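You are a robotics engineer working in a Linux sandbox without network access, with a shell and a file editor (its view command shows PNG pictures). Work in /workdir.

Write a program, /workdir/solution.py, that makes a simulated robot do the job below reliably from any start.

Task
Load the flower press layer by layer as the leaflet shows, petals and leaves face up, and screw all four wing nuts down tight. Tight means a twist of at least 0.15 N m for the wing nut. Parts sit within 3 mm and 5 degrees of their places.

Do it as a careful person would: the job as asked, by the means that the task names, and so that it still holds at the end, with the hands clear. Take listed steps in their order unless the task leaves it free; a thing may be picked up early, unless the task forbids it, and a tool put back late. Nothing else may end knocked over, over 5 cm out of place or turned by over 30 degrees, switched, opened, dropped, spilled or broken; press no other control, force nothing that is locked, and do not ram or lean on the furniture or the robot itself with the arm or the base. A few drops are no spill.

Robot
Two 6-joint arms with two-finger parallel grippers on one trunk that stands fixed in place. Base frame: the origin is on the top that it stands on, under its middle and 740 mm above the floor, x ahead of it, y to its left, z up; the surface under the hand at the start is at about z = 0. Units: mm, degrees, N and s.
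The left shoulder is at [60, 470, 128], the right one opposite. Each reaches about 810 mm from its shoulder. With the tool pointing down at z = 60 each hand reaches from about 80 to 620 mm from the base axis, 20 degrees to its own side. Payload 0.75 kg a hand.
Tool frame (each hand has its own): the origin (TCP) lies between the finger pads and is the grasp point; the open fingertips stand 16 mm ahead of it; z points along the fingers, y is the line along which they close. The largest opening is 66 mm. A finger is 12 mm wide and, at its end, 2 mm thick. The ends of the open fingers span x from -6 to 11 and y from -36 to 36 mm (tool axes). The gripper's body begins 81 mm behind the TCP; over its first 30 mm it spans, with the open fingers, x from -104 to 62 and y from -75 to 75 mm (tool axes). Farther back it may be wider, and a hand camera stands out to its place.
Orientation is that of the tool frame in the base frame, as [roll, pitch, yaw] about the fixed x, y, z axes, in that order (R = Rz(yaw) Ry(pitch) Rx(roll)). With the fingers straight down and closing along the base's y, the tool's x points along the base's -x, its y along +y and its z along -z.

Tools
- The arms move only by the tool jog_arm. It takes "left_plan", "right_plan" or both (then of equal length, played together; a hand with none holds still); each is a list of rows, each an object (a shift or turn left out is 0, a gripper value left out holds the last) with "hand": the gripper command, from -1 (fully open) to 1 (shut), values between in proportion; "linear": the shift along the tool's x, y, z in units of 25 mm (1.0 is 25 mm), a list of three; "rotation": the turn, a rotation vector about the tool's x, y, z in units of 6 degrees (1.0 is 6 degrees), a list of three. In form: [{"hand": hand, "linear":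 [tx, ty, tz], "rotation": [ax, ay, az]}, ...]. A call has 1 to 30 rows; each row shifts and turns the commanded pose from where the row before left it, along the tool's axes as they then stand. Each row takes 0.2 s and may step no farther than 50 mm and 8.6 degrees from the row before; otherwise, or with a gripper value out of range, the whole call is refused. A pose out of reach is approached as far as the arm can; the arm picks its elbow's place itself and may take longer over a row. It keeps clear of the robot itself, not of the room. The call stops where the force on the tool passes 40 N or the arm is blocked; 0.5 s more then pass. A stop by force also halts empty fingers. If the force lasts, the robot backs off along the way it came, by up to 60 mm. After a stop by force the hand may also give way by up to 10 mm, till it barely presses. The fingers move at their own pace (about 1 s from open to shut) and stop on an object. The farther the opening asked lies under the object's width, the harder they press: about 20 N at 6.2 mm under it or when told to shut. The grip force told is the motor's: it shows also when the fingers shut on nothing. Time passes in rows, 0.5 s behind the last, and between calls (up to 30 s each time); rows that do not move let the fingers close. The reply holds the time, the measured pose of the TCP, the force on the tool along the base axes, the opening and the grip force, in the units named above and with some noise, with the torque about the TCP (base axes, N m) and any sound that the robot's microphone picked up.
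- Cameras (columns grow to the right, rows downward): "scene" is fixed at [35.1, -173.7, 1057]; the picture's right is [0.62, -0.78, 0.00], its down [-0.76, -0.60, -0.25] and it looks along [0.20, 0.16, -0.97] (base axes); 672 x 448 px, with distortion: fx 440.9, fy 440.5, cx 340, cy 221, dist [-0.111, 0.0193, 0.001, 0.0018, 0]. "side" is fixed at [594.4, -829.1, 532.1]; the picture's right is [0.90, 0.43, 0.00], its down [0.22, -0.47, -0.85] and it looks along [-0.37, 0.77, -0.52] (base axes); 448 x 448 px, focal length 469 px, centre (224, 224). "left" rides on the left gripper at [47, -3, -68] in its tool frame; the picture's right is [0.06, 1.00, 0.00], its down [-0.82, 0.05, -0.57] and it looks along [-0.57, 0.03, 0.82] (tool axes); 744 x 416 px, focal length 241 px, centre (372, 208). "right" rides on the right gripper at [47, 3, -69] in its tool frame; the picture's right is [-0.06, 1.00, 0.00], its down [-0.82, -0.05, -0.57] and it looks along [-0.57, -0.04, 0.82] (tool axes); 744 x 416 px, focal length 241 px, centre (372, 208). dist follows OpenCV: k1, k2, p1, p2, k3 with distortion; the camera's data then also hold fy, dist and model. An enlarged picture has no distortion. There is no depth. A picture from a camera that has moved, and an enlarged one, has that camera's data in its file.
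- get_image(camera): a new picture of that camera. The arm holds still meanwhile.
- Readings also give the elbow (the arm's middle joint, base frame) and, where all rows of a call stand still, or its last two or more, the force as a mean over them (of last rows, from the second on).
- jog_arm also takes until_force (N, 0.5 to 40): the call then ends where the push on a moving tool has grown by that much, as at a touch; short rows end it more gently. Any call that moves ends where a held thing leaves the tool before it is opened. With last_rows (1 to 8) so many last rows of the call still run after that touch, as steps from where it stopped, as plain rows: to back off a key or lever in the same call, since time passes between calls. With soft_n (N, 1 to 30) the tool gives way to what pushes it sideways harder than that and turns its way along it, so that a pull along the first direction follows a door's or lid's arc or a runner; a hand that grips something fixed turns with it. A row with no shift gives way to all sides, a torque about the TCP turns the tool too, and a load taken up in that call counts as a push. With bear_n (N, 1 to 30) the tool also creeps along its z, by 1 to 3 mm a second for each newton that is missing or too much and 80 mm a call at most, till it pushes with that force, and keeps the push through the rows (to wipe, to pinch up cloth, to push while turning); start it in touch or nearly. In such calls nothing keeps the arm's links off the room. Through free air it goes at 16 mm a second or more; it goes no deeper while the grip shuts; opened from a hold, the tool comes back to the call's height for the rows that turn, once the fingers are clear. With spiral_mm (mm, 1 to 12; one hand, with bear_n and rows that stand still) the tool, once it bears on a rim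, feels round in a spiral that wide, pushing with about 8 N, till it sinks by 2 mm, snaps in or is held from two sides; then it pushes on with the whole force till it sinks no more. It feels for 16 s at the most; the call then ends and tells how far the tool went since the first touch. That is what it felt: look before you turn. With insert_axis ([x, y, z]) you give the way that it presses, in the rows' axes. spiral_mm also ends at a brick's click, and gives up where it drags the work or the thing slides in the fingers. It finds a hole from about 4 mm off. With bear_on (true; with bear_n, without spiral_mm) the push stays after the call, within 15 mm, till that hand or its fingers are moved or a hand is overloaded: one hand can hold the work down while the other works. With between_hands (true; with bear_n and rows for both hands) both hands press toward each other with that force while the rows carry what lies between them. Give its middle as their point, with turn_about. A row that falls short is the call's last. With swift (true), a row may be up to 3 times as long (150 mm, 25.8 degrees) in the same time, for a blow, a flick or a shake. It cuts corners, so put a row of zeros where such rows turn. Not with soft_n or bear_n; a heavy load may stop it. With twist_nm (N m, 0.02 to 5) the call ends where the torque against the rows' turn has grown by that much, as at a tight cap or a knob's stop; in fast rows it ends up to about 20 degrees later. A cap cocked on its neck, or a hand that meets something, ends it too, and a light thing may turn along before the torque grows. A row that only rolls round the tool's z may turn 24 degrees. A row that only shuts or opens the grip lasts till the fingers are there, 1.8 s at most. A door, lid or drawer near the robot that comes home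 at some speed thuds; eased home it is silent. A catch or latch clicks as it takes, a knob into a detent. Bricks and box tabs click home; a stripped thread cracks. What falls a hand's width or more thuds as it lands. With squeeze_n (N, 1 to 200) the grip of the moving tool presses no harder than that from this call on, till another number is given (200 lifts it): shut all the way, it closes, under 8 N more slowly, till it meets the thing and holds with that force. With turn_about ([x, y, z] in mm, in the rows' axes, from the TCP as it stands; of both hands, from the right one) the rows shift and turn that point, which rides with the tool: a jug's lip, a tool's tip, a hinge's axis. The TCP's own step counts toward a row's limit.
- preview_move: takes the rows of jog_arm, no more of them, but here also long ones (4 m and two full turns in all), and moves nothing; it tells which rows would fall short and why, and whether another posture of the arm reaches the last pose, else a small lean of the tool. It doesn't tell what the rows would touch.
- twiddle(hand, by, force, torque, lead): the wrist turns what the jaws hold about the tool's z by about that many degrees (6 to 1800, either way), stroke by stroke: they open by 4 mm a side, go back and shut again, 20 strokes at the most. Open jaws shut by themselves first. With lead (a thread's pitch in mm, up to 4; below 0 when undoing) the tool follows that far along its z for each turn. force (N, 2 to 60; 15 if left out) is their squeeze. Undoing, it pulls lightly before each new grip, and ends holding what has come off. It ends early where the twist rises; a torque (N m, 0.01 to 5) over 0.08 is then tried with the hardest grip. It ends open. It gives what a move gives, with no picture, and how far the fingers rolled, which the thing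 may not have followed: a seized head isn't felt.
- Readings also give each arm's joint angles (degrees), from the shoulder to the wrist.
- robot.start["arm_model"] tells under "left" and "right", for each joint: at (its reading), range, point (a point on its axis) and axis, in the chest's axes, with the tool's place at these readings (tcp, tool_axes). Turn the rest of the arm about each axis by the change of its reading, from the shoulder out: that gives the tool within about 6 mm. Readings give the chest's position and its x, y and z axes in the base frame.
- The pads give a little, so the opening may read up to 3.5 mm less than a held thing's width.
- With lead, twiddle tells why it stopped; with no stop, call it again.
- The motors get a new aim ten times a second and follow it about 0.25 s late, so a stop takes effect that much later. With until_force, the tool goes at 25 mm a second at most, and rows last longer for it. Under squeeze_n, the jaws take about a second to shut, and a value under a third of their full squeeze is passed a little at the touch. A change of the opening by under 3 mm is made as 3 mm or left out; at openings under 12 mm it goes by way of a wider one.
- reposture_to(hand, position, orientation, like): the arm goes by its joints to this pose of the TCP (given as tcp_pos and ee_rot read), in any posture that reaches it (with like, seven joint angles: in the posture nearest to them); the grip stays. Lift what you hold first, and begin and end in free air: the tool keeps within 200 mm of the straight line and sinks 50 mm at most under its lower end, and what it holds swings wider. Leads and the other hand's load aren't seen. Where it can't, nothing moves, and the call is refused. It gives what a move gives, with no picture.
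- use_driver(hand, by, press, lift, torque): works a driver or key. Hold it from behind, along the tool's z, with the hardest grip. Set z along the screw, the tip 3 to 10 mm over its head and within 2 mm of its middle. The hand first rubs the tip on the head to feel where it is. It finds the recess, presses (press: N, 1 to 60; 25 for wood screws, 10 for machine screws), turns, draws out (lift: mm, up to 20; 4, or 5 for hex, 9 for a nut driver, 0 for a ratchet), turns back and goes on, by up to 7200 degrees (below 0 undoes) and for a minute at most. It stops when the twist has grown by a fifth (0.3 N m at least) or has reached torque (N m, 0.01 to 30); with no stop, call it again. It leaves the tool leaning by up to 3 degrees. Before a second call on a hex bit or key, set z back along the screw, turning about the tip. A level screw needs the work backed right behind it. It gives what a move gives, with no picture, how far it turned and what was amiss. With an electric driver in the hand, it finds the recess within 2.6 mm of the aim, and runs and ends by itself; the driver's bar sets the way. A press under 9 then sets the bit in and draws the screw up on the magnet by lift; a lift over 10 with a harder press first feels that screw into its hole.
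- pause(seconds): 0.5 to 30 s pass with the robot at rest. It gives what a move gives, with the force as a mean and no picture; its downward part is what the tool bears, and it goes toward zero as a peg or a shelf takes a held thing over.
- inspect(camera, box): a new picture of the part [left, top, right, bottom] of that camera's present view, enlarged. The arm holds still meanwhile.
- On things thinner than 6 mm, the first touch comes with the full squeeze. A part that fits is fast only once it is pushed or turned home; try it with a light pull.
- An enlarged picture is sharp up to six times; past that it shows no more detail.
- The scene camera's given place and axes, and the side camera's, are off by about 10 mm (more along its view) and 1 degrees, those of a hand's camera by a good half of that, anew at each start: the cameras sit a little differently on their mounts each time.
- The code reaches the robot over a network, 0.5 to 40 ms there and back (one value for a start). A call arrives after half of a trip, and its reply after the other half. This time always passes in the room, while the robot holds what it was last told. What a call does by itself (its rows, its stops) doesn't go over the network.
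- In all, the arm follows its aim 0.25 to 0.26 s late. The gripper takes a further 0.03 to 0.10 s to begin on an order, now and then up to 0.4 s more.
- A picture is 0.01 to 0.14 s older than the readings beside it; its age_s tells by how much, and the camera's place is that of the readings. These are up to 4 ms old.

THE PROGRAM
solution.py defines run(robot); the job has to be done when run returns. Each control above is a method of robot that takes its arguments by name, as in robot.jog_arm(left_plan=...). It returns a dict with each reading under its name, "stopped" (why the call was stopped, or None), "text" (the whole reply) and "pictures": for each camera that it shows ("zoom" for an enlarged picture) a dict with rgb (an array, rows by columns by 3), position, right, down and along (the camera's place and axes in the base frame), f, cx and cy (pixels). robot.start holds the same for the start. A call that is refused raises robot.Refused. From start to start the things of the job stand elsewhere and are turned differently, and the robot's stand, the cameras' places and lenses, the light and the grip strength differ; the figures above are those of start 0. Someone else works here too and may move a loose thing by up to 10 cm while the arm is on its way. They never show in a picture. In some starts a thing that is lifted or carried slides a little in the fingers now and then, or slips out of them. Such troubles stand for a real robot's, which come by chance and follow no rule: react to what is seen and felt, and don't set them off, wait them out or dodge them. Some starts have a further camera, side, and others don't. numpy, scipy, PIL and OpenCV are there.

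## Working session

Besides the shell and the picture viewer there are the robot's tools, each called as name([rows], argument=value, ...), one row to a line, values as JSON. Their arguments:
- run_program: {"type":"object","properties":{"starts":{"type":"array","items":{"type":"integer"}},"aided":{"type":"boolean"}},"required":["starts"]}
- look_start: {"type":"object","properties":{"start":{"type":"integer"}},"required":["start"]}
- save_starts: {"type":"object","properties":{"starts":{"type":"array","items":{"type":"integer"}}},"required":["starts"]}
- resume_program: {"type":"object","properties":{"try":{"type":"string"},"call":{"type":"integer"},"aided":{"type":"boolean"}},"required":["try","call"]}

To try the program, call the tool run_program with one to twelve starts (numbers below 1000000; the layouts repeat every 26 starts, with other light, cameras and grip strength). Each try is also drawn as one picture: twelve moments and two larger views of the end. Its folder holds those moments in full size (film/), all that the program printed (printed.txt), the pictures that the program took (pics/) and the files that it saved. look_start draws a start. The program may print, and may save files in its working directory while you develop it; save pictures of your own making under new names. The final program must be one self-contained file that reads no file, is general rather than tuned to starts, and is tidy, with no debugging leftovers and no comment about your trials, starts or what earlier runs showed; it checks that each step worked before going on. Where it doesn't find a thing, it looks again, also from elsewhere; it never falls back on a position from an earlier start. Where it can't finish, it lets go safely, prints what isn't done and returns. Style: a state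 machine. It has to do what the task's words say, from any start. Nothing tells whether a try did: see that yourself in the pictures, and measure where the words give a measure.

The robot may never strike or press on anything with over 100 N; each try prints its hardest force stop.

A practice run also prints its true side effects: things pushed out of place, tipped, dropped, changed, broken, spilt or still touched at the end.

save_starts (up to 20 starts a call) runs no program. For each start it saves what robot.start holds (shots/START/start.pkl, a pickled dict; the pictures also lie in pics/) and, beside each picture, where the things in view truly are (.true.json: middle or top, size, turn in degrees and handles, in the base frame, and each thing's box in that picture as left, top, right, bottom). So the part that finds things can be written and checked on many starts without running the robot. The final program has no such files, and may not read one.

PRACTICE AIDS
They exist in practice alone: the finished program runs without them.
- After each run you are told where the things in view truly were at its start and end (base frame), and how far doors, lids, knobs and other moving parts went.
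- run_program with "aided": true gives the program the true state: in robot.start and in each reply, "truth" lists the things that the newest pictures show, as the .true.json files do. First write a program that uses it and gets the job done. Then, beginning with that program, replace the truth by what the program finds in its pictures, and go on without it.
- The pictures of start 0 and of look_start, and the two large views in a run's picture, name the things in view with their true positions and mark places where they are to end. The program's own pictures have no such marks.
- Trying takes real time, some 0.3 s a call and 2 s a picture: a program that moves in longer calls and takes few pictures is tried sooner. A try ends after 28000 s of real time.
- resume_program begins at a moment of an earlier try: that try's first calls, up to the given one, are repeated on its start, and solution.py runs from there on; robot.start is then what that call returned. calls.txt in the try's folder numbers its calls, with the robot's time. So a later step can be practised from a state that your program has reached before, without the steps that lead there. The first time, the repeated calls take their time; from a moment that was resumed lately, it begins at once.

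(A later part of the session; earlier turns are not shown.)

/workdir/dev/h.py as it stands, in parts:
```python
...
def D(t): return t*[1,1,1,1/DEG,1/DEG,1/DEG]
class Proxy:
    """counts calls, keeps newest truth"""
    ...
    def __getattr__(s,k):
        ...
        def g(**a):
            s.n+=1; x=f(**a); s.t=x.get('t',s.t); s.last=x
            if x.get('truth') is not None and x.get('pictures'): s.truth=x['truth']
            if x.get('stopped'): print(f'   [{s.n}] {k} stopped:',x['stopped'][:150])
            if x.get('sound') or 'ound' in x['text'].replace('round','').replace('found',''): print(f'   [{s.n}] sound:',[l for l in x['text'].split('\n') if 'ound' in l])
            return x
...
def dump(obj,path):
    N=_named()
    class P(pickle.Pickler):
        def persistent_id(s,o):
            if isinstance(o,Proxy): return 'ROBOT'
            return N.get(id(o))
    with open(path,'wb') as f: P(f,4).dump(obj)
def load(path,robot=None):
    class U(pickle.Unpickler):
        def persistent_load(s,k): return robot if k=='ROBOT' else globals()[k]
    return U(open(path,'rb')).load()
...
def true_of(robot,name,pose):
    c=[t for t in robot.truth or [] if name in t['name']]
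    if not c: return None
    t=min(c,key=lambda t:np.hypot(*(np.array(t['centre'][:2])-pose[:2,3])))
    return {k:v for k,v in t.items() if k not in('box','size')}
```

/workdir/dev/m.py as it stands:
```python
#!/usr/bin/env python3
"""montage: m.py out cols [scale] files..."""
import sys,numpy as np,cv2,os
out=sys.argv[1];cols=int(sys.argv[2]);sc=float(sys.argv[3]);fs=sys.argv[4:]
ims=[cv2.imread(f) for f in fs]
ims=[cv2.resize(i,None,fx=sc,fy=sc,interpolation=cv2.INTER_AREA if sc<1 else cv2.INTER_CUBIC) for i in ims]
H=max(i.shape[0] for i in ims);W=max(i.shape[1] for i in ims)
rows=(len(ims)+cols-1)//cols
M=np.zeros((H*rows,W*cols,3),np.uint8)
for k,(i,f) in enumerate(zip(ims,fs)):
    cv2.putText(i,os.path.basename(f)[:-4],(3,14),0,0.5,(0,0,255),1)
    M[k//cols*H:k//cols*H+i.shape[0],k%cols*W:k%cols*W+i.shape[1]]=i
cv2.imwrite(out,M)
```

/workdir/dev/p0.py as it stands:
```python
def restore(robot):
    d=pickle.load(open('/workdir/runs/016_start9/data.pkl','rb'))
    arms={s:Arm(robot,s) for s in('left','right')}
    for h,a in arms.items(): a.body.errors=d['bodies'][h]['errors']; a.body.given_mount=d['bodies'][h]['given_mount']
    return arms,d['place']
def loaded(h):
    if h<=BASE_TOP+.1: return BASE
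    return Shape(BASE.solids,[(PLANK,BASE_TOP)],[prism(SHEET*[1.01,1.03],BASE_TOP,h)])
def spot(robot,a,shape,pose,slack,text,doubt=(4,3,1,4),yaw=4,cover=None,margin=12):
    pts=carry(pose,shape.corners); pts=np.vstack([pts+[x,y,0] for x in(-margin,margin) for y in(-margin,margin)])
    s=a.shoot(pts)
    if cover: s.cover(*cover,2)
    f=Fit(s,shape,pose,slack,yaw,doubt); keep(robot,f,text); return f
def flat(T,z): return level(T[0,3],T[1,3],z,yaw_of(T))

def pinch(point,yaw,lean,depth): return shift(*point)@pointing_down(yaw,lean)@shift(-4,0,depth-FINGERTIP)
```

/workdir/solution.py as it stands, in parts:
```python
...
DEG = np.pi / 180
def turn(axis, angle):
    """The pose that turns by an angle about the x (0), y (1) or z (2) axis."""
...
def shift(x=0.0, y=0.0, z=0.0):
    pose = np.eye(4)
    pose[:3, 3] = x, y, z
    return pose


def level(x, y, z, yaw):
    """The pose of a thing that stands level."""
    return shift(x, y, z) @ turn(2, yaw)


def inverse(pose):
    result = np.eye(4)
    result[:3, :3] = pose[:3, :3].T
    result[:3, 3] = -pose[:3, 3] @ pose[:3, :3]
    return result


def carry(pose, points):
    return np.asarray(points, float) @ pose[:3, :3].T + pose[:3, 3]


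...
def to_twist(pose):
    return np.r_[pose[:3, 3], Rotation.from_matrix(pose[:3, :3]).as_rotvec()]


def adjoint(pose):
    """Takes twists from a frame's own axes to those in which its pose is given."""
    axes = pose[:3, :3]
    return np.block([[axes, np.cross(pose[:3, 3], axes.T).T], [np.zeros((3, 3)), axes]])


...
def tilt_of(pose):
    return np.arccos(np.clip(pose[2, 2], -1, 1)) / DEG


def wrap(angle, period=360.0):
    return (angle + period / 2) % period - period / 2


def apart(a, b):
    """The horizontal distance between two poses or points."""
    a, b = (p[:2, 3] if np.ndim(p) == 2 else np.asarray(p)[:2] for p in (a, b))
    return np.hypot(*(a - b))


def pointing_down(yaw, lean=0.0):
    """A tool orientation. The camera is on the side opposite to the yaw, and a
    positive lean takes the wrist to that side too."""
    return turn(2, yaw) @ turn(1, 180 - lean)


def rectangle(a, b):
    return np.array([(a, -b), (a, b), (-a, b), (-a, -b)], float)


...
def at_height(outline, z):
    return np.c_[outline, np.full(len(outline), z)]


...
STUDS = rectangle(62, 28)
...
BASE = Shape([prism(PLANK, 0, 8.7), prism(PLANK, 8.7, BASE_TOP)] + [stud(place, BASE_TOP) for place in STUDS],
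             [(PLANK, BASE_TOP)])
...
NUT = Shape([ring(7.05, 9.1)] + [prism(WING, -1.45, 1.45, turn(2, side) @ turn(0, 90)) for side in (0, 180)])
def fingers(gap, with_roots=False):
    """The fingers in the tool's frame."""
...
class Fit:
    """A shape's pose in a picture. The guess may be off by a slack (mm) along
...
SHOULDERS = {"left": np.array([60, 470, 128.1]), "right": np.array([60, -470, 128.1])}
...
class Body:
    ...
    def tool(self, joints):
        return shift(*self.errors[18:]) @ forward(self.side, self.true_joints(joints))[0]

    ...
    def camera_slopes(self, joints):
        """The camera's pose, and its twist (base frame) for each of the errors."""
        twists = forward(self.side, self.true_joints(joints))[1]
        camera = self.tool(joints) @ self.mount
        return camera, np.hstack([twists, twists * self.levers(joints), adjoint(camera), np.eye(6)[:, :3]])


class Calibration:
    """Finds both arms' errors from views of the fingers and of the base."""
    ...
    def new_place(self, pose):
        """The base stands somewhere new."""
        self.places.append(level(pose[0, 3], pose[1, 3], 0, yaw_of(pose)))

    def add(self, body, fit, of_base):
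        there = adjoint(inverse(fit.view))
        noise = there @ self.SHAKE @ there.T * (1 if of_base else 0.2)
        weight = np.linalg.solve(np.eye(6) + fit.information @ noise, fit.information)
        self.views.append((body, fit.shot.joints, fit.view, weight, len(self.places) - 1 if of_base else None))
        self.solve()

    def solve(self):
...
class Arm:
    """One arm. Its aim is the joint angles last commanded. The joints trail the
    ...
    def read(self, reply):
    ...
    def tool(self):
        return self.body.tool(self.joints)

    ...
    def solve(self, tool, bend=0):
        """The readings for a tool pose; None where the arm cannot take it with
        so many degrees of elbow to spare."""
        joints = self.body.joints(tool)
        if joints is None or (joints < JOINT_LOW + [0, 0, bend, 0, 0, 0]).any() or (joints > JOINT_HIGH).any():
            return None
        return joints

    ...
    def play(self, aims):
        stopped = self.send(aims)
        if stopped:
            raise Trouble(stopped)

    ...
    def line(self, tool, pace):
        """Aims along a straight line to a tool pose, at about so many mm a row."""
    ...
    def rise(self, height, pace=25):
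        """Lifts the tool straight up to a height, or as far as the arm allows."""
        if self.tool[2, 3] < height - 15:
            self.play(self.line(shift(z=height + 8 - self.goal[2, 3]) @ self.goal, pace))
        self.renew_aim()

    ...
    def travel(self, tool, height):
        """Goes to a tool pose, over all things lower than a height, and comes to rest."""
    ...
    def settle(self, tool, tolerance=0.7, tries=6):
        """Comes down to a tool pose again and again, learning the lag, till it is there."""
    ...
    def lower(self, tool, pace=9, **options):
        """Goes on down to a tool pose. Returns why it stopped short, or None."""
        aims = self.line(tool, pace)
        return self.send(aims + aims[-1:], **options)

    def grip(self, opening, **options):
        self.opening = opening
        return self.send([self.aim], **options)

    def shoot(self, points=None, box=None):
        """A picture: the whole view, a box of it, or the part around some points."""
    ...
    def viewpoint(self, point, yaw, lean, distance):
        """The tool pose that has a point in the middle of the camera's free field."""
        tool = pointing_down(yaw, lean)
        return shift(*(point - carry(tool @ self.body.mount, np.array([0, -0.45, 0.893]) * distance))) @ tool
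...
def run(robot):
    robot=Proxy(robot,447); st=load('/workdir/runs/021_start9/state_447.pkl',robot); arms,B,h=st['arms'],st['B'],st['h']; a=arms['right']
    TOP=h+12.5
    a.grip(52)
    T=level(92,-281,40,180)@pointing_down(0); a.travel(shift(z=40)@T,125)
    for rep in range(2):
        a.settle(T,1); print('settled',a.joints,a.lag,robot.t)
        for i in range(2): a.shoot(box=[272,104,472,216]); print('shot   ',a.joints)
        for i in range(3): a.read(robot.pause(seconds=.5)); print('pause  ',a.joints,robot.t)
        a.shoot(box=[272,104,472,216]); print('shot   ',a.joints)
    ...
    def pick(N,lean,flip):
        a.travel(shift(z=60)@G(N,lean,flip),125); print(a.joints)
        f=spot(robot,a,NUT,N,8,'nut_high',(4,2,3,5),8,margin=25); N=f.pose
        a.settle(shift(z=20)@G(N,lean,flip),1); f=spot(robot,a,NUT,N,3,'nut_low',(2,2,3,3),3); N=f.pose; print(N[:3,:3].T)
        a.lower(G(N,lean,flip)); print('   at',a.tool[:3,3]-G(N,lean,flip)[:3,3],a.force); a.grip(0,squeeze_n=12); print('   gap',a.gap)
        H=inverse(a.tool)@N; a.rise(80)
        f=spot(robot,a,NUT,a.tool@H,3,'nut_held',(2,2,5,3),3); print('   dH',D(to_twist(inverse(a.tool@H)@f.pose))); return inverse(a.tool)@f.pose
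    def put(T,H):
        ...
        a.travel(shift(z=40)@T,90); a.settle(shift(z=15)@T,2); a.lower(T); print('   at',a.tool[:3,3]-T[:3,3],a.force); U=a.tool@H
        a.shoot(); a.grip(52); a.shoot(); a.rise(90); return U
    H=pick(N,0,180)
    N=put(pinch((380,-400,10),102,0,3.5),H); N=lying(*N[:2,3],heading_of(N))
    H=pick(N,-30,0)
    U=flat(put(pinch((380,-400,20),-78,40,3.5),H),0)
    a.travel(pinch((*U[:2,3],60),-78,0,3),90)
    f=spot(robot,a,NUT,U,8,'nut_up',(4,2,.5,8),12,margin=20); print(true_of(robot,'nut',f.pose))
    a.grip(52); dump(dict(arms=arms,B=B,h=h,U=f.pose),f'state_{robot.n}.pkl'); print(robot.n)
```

```bash
cd /workdir; cat > dev/p4.py <<'E'
def lying(x,y,heading): return level(x,y,7.05,heading)@turn(2,90)@turn(0,90)
def heading_of(T): return np.degrees(np.arctan2(T[1,2],T[0,2]))
def truth_nut(robot,a,N):
    a.shoot(box=[200,0,544,200]); t=true_of(robot,'nut',N); print('   truth',t); hd=t['yaw']-90
    return lying(t['centre'][0]-9.5*np.cos(hd*DEG),t['centre'][1]-9.5*np.sin(hd*DEG),hd)
def run(robot):
    robot=Proxy(robot,447); st=load('/workdir/runs/021_start9/state_447.pkl',robot); arms,B,h=st['arms'],st['B'],st['h']; a=arms['right']
    for k,e in pickle.load(open('/workdir/v/cal9.pkl','rb')).items(): arms[k].body.errors=e
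    a.grip(52)
    hd=-144; N=lying(235,-270.5,hd)
    def G(N,lean,flip=0): return pinch(carry(N,[0,0,14]),heading_of(N)+flip,lean,4)
    def pick(N,lean,flip):
        a.travel(shift(z=60)@G(N,lean,flip),100); print(a.joints)
        f=spot(robot,a,NUT,N,8,'nut_high',(4,2,3,5),8,margin=25); N=f.pose
        a.settle(shift(z=20)@G(N,lean,flip),1); f=spot(robot,a,NUT,N,3,'nut_low',(2,2,3,3),3); N=f.pose
        a.lower(G(N,lean,flip)); print('   at',a.tool[:3,3]-G(N,lean,flip)[:3,3],a.force); a.grip(0,squeeze_n=12); print('   gap',a.gap)
        H=inverse(a.tool)@N
        f=spot(robot,a,NUT,a.tool@H,3,'nut_gripped',(2,2,5,3),3); print('   dH',D(to_twist(inverse(a.tool@H)@f.pose)))
        a.rise(60,12)
        f=spot(robot,a,NUT,a.tool@H,3,'nut_held',(2,2,5,3),3); print('   dH',D(to_twist(inverse(a.tool@H)@f.pose)),a.gap); return inverse(a.tool)@f.pose
    def put(T,H):
        low=carry(T@H,NUT.corners)[:,2].min(); T=shift(z=.5-low)@T; print(tilt_of(T@H),a.solve(T))
        a.travel(shift(z=40)@T,70); a.settle(shift(z=15)@T,2); a.lower(T); print('   at',a.tool[:3,3]-T[:3,3],a.force); U=a.tool@H
        f=spot(robot,a,NUT,U,3,'nut_down',(2,2,5,3),3)
        a.grip(52); a.shoot(); a.rise(90); return U
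    for k in range(4):
        try:
            H=pick(N,0,180 if abs(wrap(heading_of(N)-30))>90 else 0); T=pinch((380,-400,10),102,0,4)
            if abs(wrap(heading_of(T@H)+78))>90: T=pinch((380,-400,10),-78,0,4)
            N=put(T,H); N=lying(*N[:2,3],heading_of(N))
            H=pick(N,-30,0)
            U=flat(put(pinch((380,-400,20),-78,40,4),H),0); break
        except Trouble as e:
            print('trouble',e); N=a.tool; a.grip(52); a.travel(pinch((*N[:2,3],100),0,-15,3),100); N=truth_nut(robot,a,N)
    a.travel(pinch((*U[:2,3],60),-78,0,3),90)
    f=spot(robot,a,NUT,U,8,'nut_up',(4,2,.5,8),12,margin=20); print(true_of(robot,'nut',f.pose))
    a.grip(52); dump(dict(arms=arms,B=B,h=h,U=f.pose),f'state_{robot.n}.pkl'); print(robot.n)
E
cat src/[a-e]_*.py dev/h.py dev/p0.py dev/p4.py > solution.py
```

```text
(no output)
```

resume_program(try="021_start9", call=447, aided=true)

```text
start 9: the program ran to its end; ended at 972 s after 104 calls; force stops 1, the hardest at 40 N; side effects: press nut is still touched; picture: runs/023_start9/film.png
truly, at the start (base frame, mm): press base middle [279.0, -42.0, 37.0], turned 86.0 degrees; press card middle [237.0, 100.0, 18.0], turned 7.0 degrees; blotter middle [398.0, 215.0, 17.0], turned 7.0 degrees; press card middle [224.0, 189.0, 18.0], turned 8.0 degrees; blotter middle [372.0, 393.0, 17.0], turned 10.0 degrees; press card middle [211.0, 278.0, 18.0], turned 10.0 degrees; blotter middle [411.0, 125.0, 17.0], turned 10.0 degrees; press card middle [198.0, 367.0, 18.0], turned 7.0 degrees; press pad middle [385.0, 304.0, 19.0], turned 8.0 degrees; top board middle [456.0, -251.0, 19.0], turned -74.0 degrees; collar middle [96.0, -283.0, 5.0], turned 150.0 degrees; collar middle [418.0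, 23.0, 5.0], turned -57.0 degrees; collar middle [269.0, -362.0, 5.0], turned -107.0 degrees; collar middle [485.0, -392.0, 5.0], turned 99.0 degrees; wing nut middle [438.0, -73.0, 7.0], turned 159.0 degrees; wing nut middle [339.0, -213.0, 7.0], turned -79.0 degrees
truly, at the end (base frame, mm): press base middle [279.0, -44.0, 37.0], turned 87.0 degrees; press card middle [277.0, -43.0, 23.0], turned 86.0 degrees; press card middle [278.0, -44.0, 28.0], turned 87.0 degrees; top board middle [279.0, -44.0, 63.0], turned 87.0 degrees; collar middle [310.0, 16.0, 61.0], turned 34.0 degrees; collar middle [254.0, 20.0, 61.0], turned -38.0 degrees; collar middle [237.0, -101.0, 65.0], turned -105.0 degrees; collar middle [303.0, -107.0, 61.0], turned 146.0 degrees; wing nut middle [438.0, -73.0, 7.0], turned 159.0 degrees; wing nut middle [339.0, -213.0, 7.0], turned -79.0 degrees; wing nut middle [377.0, -395.0, 58.0], turned 13.0 degrees; wing nut middle [49.0, -300.0, 7.0], turned -100.0 degrees; ribbon reel middle [700.0, -545.0, 14.0], turned 110.0 degrees; slat board middle [305.0, 246.0, 8.0], turned -82.0 degrees; leaflet middle [646.0, -72.0, 133.0], turned -87.0 degrees
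', 'centre': [390.0, -390.0, 7.0], 'yaw': 26.0, 'tilt': 90, 'foot_top_z': [-4.0, 18.0]}
[  14.6     3.61  115.12   -3.96   61.85 -104.67]
  [492] nut_high s=0.68 n=123 (386.4 -376.1 6.5 y19.7 t90.5)
  [495] nut_low s=0.71 n=232 (385.0 -376.0 5.5 y24.1 t91.3)
   at [-0.11 -1.16  0.05] [2.1 0.9 7.8]
   gap 31.5
  [498] nut_gripped s=0.92 n=190 (385.1 -376.9 7.5 y23.5 t90.0)
   dH [-0.5   2.01  0.85 -1.2  -0.62 -5.23]
  [500] nut_held s=0.98 n=191 (379.0 -376.7 46.3 y24.5 t90.7)
   dH [-0.43  1.72  0.58 -1.05 -0.03 -6.85] 31.5
90.25566514601347 [ 14.     9.04 122.48  -3.88  49.39 -91.49]
   [502] jog_arm stopped: stopped in row 5 (right hand): the held thing left the tool; the commanded pose is now the measured one
trouble stopped in row 5 (right hand): the held thing left the tool; the commanded pose is now the measured one
   truth {'name': 'wing nut', 'centre': [394.0, -385.0, 10.0], 'yaw': -128.0, 'tilt': 0, 'foot_top_z': [0.0, 19.0]}
[ 15.18   4.28 114.12  -3.91  62.04  49.68]
  [510] nut_high s=0.28 n=122 (398.9 -396.5 7.3 y-125.9 t89.8)
  [512] nut_low s=0.21 n=206 (400.8 -398.5 7.0 y-129.0 t90.5)
   at [-0.78  1.42 -1.65] [-0.6 -0.4  3. ]
   gap 29.6
  [515] nut_gripped s=0.31 n=178 (397.9 -395.3 6.7 y-127.5 t89.0)
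   dH [-0.68 -0.34  4.25 -1.46  1.41  1.51]
  [517] nut_held s=0.19 n=178 (391.7 -397.3 47.2 y-132.0 t87.5)
   dH [-0.16  0.4   4.79 -2.07 -3.   -0.53] 29.4
88.64236589884793 [ 14.     9.1  122.51  -3.88  49.3  -91.49]
   at [-0.53 -0.14  0.52] [2.  1.3 4.6]
  [523] nut_down s=0.39 n=183 (375.4 -389.2 8.4 y11.2 t86.5)
[ -6.16   6.59 117.82  27.35  68.39  56.02]
  [530] nut_high s=0.32 n=142 (382.9 -399.5 6.7 y-0.5 t89.9)
  [533] nut_low s=0.32 n=229 (384.0 -398.8 6.8 y1.1 t89.9)
   at [-0.17 -1.61  1.05] [-3.  -1.4  9.9]
   gap 0.0
  [536] nut_gripped s=0.32 n=154 (384.9 -397.2 7.5 y-1.9 t91.3)
   dH [ 0.99  0.67 -1.5   1.37 -3.02  0.32]
  [538] nut_held s=0.14 n=102 (376.5 -399.4 49.8 y4.7 t90.0)
   dH [-1.52  0.02  2.99 -0.16  3.3   0.09] 0.0
20.00500196293308 [ 35.29  18.16 118.03 -43.8   68.51 133.49]
   at [0.45 0.63 0.21] [0.8 1.1 4. ]
  [543] nut_down s=0.77 n=164 (378.6 -394.8 2.5 y8.8 t15.4)
   [544] jog_arm stopped: stopped in row 1 (right hand): the force on the tool passed its limit at 40 N (the readings are from after the stop); the commanded pose is now the me
  [550] nut_up s=0.24 n=160 (383.2 -404.2 -0.2 y1.1 t0.0)
{'name': 'wing nut', 'centre': [378.0, -395.0, 58.0], 'yaw': 13.0, 'tilt': 40, 'foot_top_z': [45.0, 71.0]}
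551
```

```bash
cd /workdir; head -32 runs/023_start9/printed.txt | cut -c1-170; O=runs/023_start9/ov; python3 dev/m.py v/a.png 3 0.6 $(ls $O/*.jpg | head -9) $O/0498* $O/0536* $O/0550*
```

```text
[ 49.91 -14.04 130.59  -3.26  61.29  10.08]
  [451] nut_high s=0.72 n=118 (236.6 -270.7 7.6 y-52.2 t89.2)
  [458] nut_low s=0.93 n=212 (235.6 -271.0 7.8 y-52.7 t90.5)
   at [-1.58  0.12  0.46] [ 1.3 -0.1  4.1]
   gap 31.7
  [461] nut_gripped s=0.97 n=179 (234.9 -269.7 7.0 y-51.4 t91.6)
   dH [-1.42 -0.75 -0.24  1.18  1.39  5.84]
  [463] nut_held s=0.88 n=182 (232.6 -273.1 46.3 y-50.9 t90.3)
   dH [-1.48 -0.44 -0.13  1.26  1.65  4.86] 31.7
91.72060214206743 [ 14.     8.81 122.38  -3.88  49.72 -91.49]
   [468] jog_arm stopped: stopped in row 4 (right hand): the held thing left the tool; the commanded pose is now the measured one
trouble stopped in row 4 (right hand): the held thing left the tool; the commanded pose is now the measured one
   truth {'name': 'wing nut', 'centre': [386.0, -388.0, 7.0], 'yaw': 34.0, 'tilt': 90, 'foot_top_z': [-4.0, 18.0]}
[ 13.54   3.86 114.81  -3.88  62.07  66.34]
  [476] nut_high s=0.70 n=121 (381.0 -375.9 7.7 y33.2 t88.8)
  [480] nut_low s=0.81 n=222 (380.4 -375.9 8.0 y33.3 t88.2)
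   at [-0.34 -0.18  0.53] [1.4 0.4 4.2]
   gap 31.0
  [483] nut_gripped s=0.84 n=181 (379.7 -375.9 7.9 y29.9 t84.2)
   dH [-0.64 -0.02 -0.36 -4.4  -3.49  1.49]
   [484] jog_arm stopped: stopped in row 4 (right hand): the held thing left the tool; the commanded pose is now the measured one
trouble stopped in row 4 (right hand): the held thing left the tool; the commanded pose is now the measured one
   truth {'name': 'wing nut', 'centre': [390.0, -390.0, 7.0], 'yaw': 26.0, 'tilt': 90, 'foot_top_z': [-4.0, 18.0]}
[  14.6     3.61  115.12   -3.96   61.85 -104.67]
  [492] nut_high s=0.68 n=123 (386.4 -376.1 6.5 y19.7 t90.5)
  [495] nut_low s=0.71 n=232 (385.0 -376.0 5.5 y24.1 t91.3)
   at [-0.11 -1.16  0.05] [2.1 0.9 7.8]
   gap 31.5
  [498] nut_gripped s=0.92 n=190 (385.1 -376.9 7.5 y23.5 t90.0)
   dH [-0.5   2.01  0.85 -1.2  -0.62 -5.23]
  [500] nut_held s=0.98 n=191 (379.0 -376.7 46.3 y24.5 t90.7)
   dH [-0.43  1.72  0.58 -1.05 -0.03 -6.85] 31.5
```

View /workdir/v/a.png

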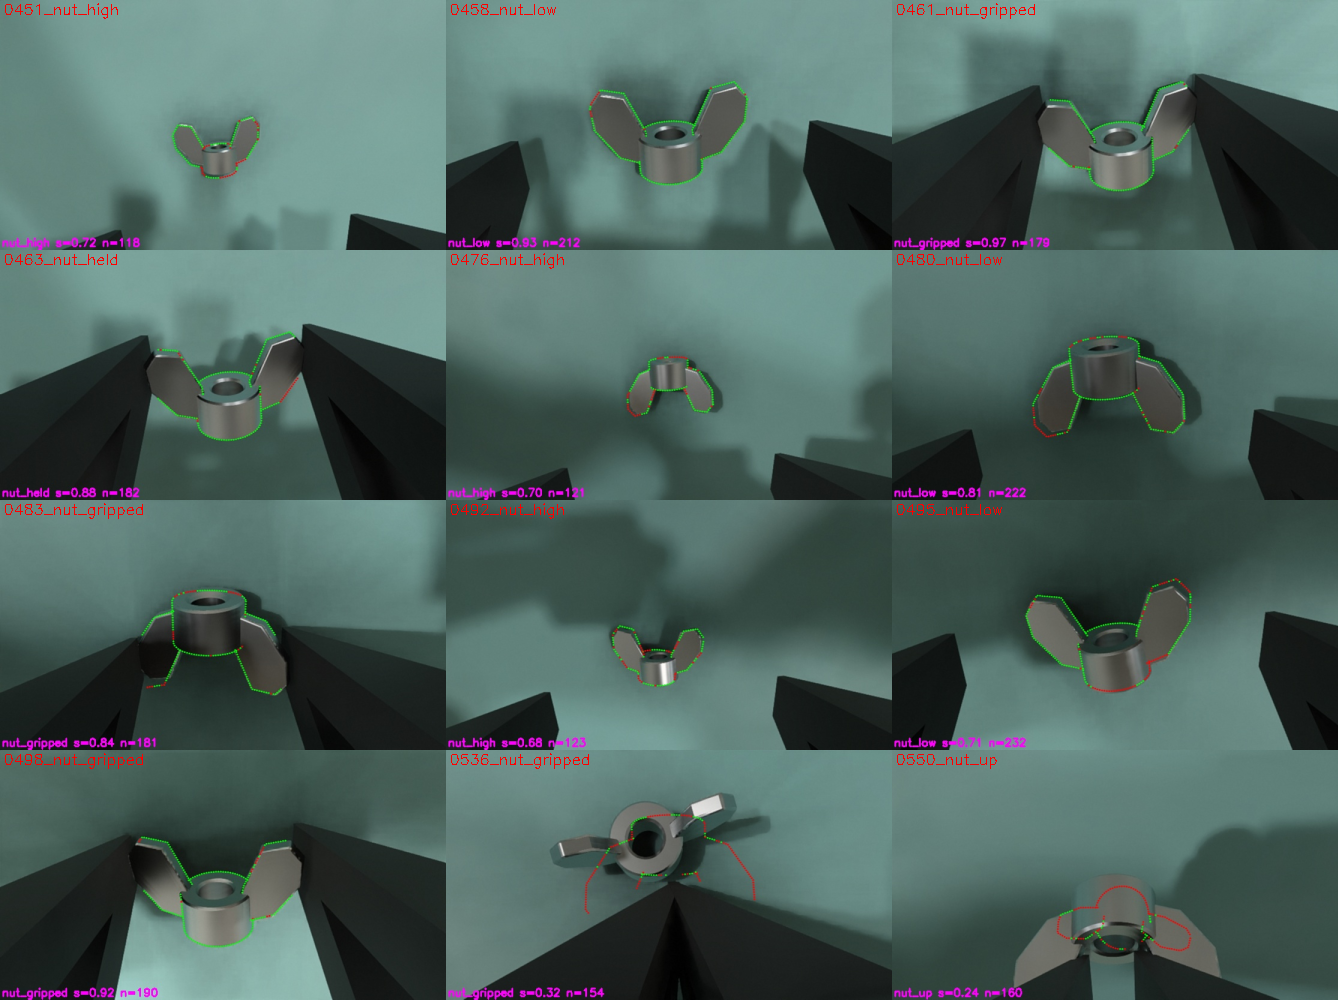

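```bash
cd /workdir; cat > dev/c2.py <<'E'
def lying(x,y,heading,roll=0): return level(x,y,7.05,heading)@turn(2,90)@turn(0,90)@turn(2,roll)
def heading_of(T): return np.degrees(np.arctan2(T[1,2],T[0,2]))
def roll_of(T): return np.degrees(np.arcsin(T[2,0]))
def strain(q):
    if q is None: return 1e9
    lo=np.array([-170,-40,62,-60,38,-150]); hi=np.array([170,50,146,60,108,150])
    return np.maximum(np.maximum(lo-q,q-hi),0).sum()
def safe(T):
    P=carry(T,[(x,y,z) for x in(-104,62) for y in(-75,75) for z in(-81,-200)]+[(0,0,16)])
    return P[:,0].max()<530 and (np.hypot(P[:,0],P[:,1]).min()>90 and P[:,0].min()>40 or P[:,1].max()<-250 or P[:,1].min()>250)
def best_view(a,pt,dist):
    C=[(strain(a.solve(T))*2+abs(lean-4)+abs(yaw)*.25+abs(d-dist)*.2,i,T) for i,(yaw,lean,d) in enumerate(itertools.product(range(-90,91,15),range(-20,41,6),(dist,dist-50))) for T in [a.viewpoint(np.array(pt),yaw,lean,d)] if safe(T) and T[2,3]>150]
    return min(C)[2]
def calibrate(robot,a,cal,out):
    for k in range(7):
        B=cal.places[0]; c=carry(B,[0,0,30]); best=None
        for yaw,lean,d in itertools.product(range(-180,180,30),(-10,5,20,35),(230,320,420)):
            T=a.viewpoint(c,yaw,lean,d); q=a.solve(T,8)
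            if q is None or T[2,3]<130 or abs(q[3])>70 or q[2]>150 or q[4]<28 or not safe(T): continue
            if k==0: gain=-d-abs(yaw)*3-abs(lean-5)*3
            else:
                cam,J=a.body.camera_slopes(q); i=21*cal.bodies.index(a.body); Jf=np.zeros((6,len(cal.covariance))); Jf[:,i:i+21]=adjoint(inverse(B))@J; Jf[[0,1,5],-3+np.arange(3)]=-1
                N=np.diag([.3*d/230]*3+[.1*DEG*d/230]*3)**2; gain=np.linalg.slogdet(np.eye(6)+np.linalg.solve(N,Jf@cal.covariance@Jf.T))[1]
            if best is None or gain>best[0]: best=gain,T,(yaw,lean,d)
        if best is None: print('no view'); return
        a.travel(best[1],130); m=35 if k<2 else 12
        s=a.shoot(carry(B,np.vstack([at_height(rectangle(75+m,41+m),0),at_height(STUDS,80)])))
        if k<2: f=Fit(s,BASE,B,30,8,(20,10,4,8),True); f=Fit(s,BASE,f.pose,4,2,(20,10,4,8))
        else: f=Fit(s,BASE,B,6,2,(6,4,1.5,2))
        f.side=a.side; out['base'].append(f)
        if f.score>.75: cal.add(a.body,f,True)
def run(robot):
    robot=Proxy(robot); allt={}
    def note():
        for t in robot.truth or []: allt[(t['name'],round(t['centre'][0]/8),round(t['centre'][1]/8))]=t
    note()
    arms={s:Arm(robot,s) for s in('left','right')}; cal=Calibration([a.body for a in arms.values()]); out={'survey':[],'finger':[],'base':[]}
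    t=[x for x in allt.values() if x['name']=='press base'][0]; cal.new_place(level(*t['centre'][:2],0,t['yaw']))
    def park(a): a.travel(shift(290,(470 if a.side=='left' else -520),260)@pointing_down(0),200)
    park(arms['right'])
    for a in arms.values():
        a.grip(40); s=a.shoot(box=[272,104,472,216]); s.clear[3:-3,3:-3]=1
        f=Fit(s,fingers(a.gap),a.tool,10,0,(8,8,.6,.6)); f=Fit(s,fingers(a.gap),f.pose,2,0,(8,8,.6,.6)); out['finger'].append(f)
        if f.score>.8: cal.add(a.body,f,False)
        a.grip(66)
        pts=[(200,130),(400,130),(400,330),(200,330)] if a.side=='left' else [(110,-330),(280,-400),(450,-400),(450,-170),(280,-170),(110,-130),(250,50),(440,20)]
        for p in pts:
            a.travel(best_view(a,(*p,0),400),200)
            s=a.shoot(box=[186,0,558,208]); s.side=a.side; out['survey'].append(s); note()
        if a.side=='right' or apart(cal.places[0],SHOULDERS['left'])<640: calibrate(robot,a,cal,out)
        if a.side=='left': park(a)
    print([round(float(f.score),2) for f in out['finger']+out['base']],np.round(cal.misfits))
    for f in out['finger']+out['base']: f.shot.colours=None; f.edges=None
    for s in out['survey']: s.colours=None
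    a.grip(52)
    dump(dict(out,arms=arms,cal=cal,truth=list(allt.values())),f'data_{robot.n}.pkl')
    nuts=[]
    for t in allt.values():
        if t['name']=='wing nut':
            hd=t['yaw']-90; nuts.append(lying(t['centre'][0]-9.5*np.cos(hd*DEG),t['centre'][1]-9.5*np.sin(hd*DEG),hd))
    def G(N,lean,flip=0):
        T=pinch(carry(N,[0,0,14]),heading_of(N)+flip,lean,4); low=carry(T,[(-1,0,16),(8.8,0,16)])[:,2].min(); return shift(z=.8-low)@T
    big=[t['centre'] for t in allt.values() if t['name'] in('press base','top board')]
    trial=0
    for N in nuts:
        if min(apart(N,b) for b in big)<130 or not 270<apart(N,SHOULDERS['right'])<480: continue
        for sq,lean in [(3,0),(3,-30),(6,-30),(12,-30),(12,0),(20,0)]:
            if trial>=8: break
            fl=min((0,180),key=lambda fl:strain(a.solve(G(N,lean,fl))))
            if strain(a.solve(G(N,lean,fl)))>10 or not safe(G(N,lean,fl)) or (lean and min(apart(carry(G(N,lean,fl),[-104,0,-81]),b) for b in big)<150): continue
            trial+=1
            try:
                a.travel(shift(z=60)@G(N,lean,fl),100)
                f=max((Fit(s,NUT,lying(*N[:2,3],heading_of(N),r),10,8,(4,2,3,5)) for s in [a.shoot(carry(N,np.array(list(itertools.product((-40,40),(-7,7),(-25,45))))))] for r in(-15,0,15)),key=lambda f:f.score); N=f.pose
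                if f.score<.6: print('not seen',f.score); break
                a.settle(shift(z=20)@G(N,lean,fl),1); s=a.shoot(carry(N,NUT.corners)*1); f=Fit(s,NUT,N,3,3,(2,1,3,3)); N=f.pose
                a.lower(G(N,lean,fl)); at=a.tool[:3,3]-G(N,lean,fl)[:3,3]; a.grip(0,squeeze_n=sq)
                H=inverse(a.tool)@N; log=f'sq{sq} lean{lean} fl{fl} roll0 {roll_of(N):.0f} at{at.round(1)} gap{a.gap}'; t0=robot.t
                T=a.goal
                for dz in(12,22,10,22,10,0):
                    a.play(a.line(shift(z=dz)@T,6))
                    f=Fit(a.shoot(carry(a.tool@H,NUT.corners)),NUT,a.tool@H,3,3,(2,2,6,3)); H=inverse(a.tool)@f.pose
                    log+=f' | {f.score:.1f} r{roll_of(f.pose):.0f} t{tilt_of(f.pose):.0f} z{carry(H,[0,0,14])[2]:.1f}'
                N=f.pose; print(log,'ok',round(robot.t-t0)); a.grip(52); a.rise(80)
            except Trouble as e:
                print(log,'LOST',str(e)[:50]); a.grip(52); a.rise(80); a.shoot(); t=true_of(robot,'nut',N)
                if t is None or t['tilt']<60: break
                hd=t['yaw']-90; N=lying(t['centre'][0]-9.5*np.cos(hd*DEG),t['centre'][1]-9.5*np.sin(hd*DEG),hd)
E
python3 - <<'E'
s=open('/workdir/dev/h.py').read()
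s=s.replace("if x.get('stopped'): print","if x.get('stopped') and 'held thing' not in x['stopped']: print")
open('/workdir/dev/h.py','w').write(s)
E
cat src/[a-e]_*.py dev/h.py dev/p0.py dev/c2.py > solution.py; python3 -c "import ast;ast.parse(open('solution.py').read())"
```

```text
(no output)
```

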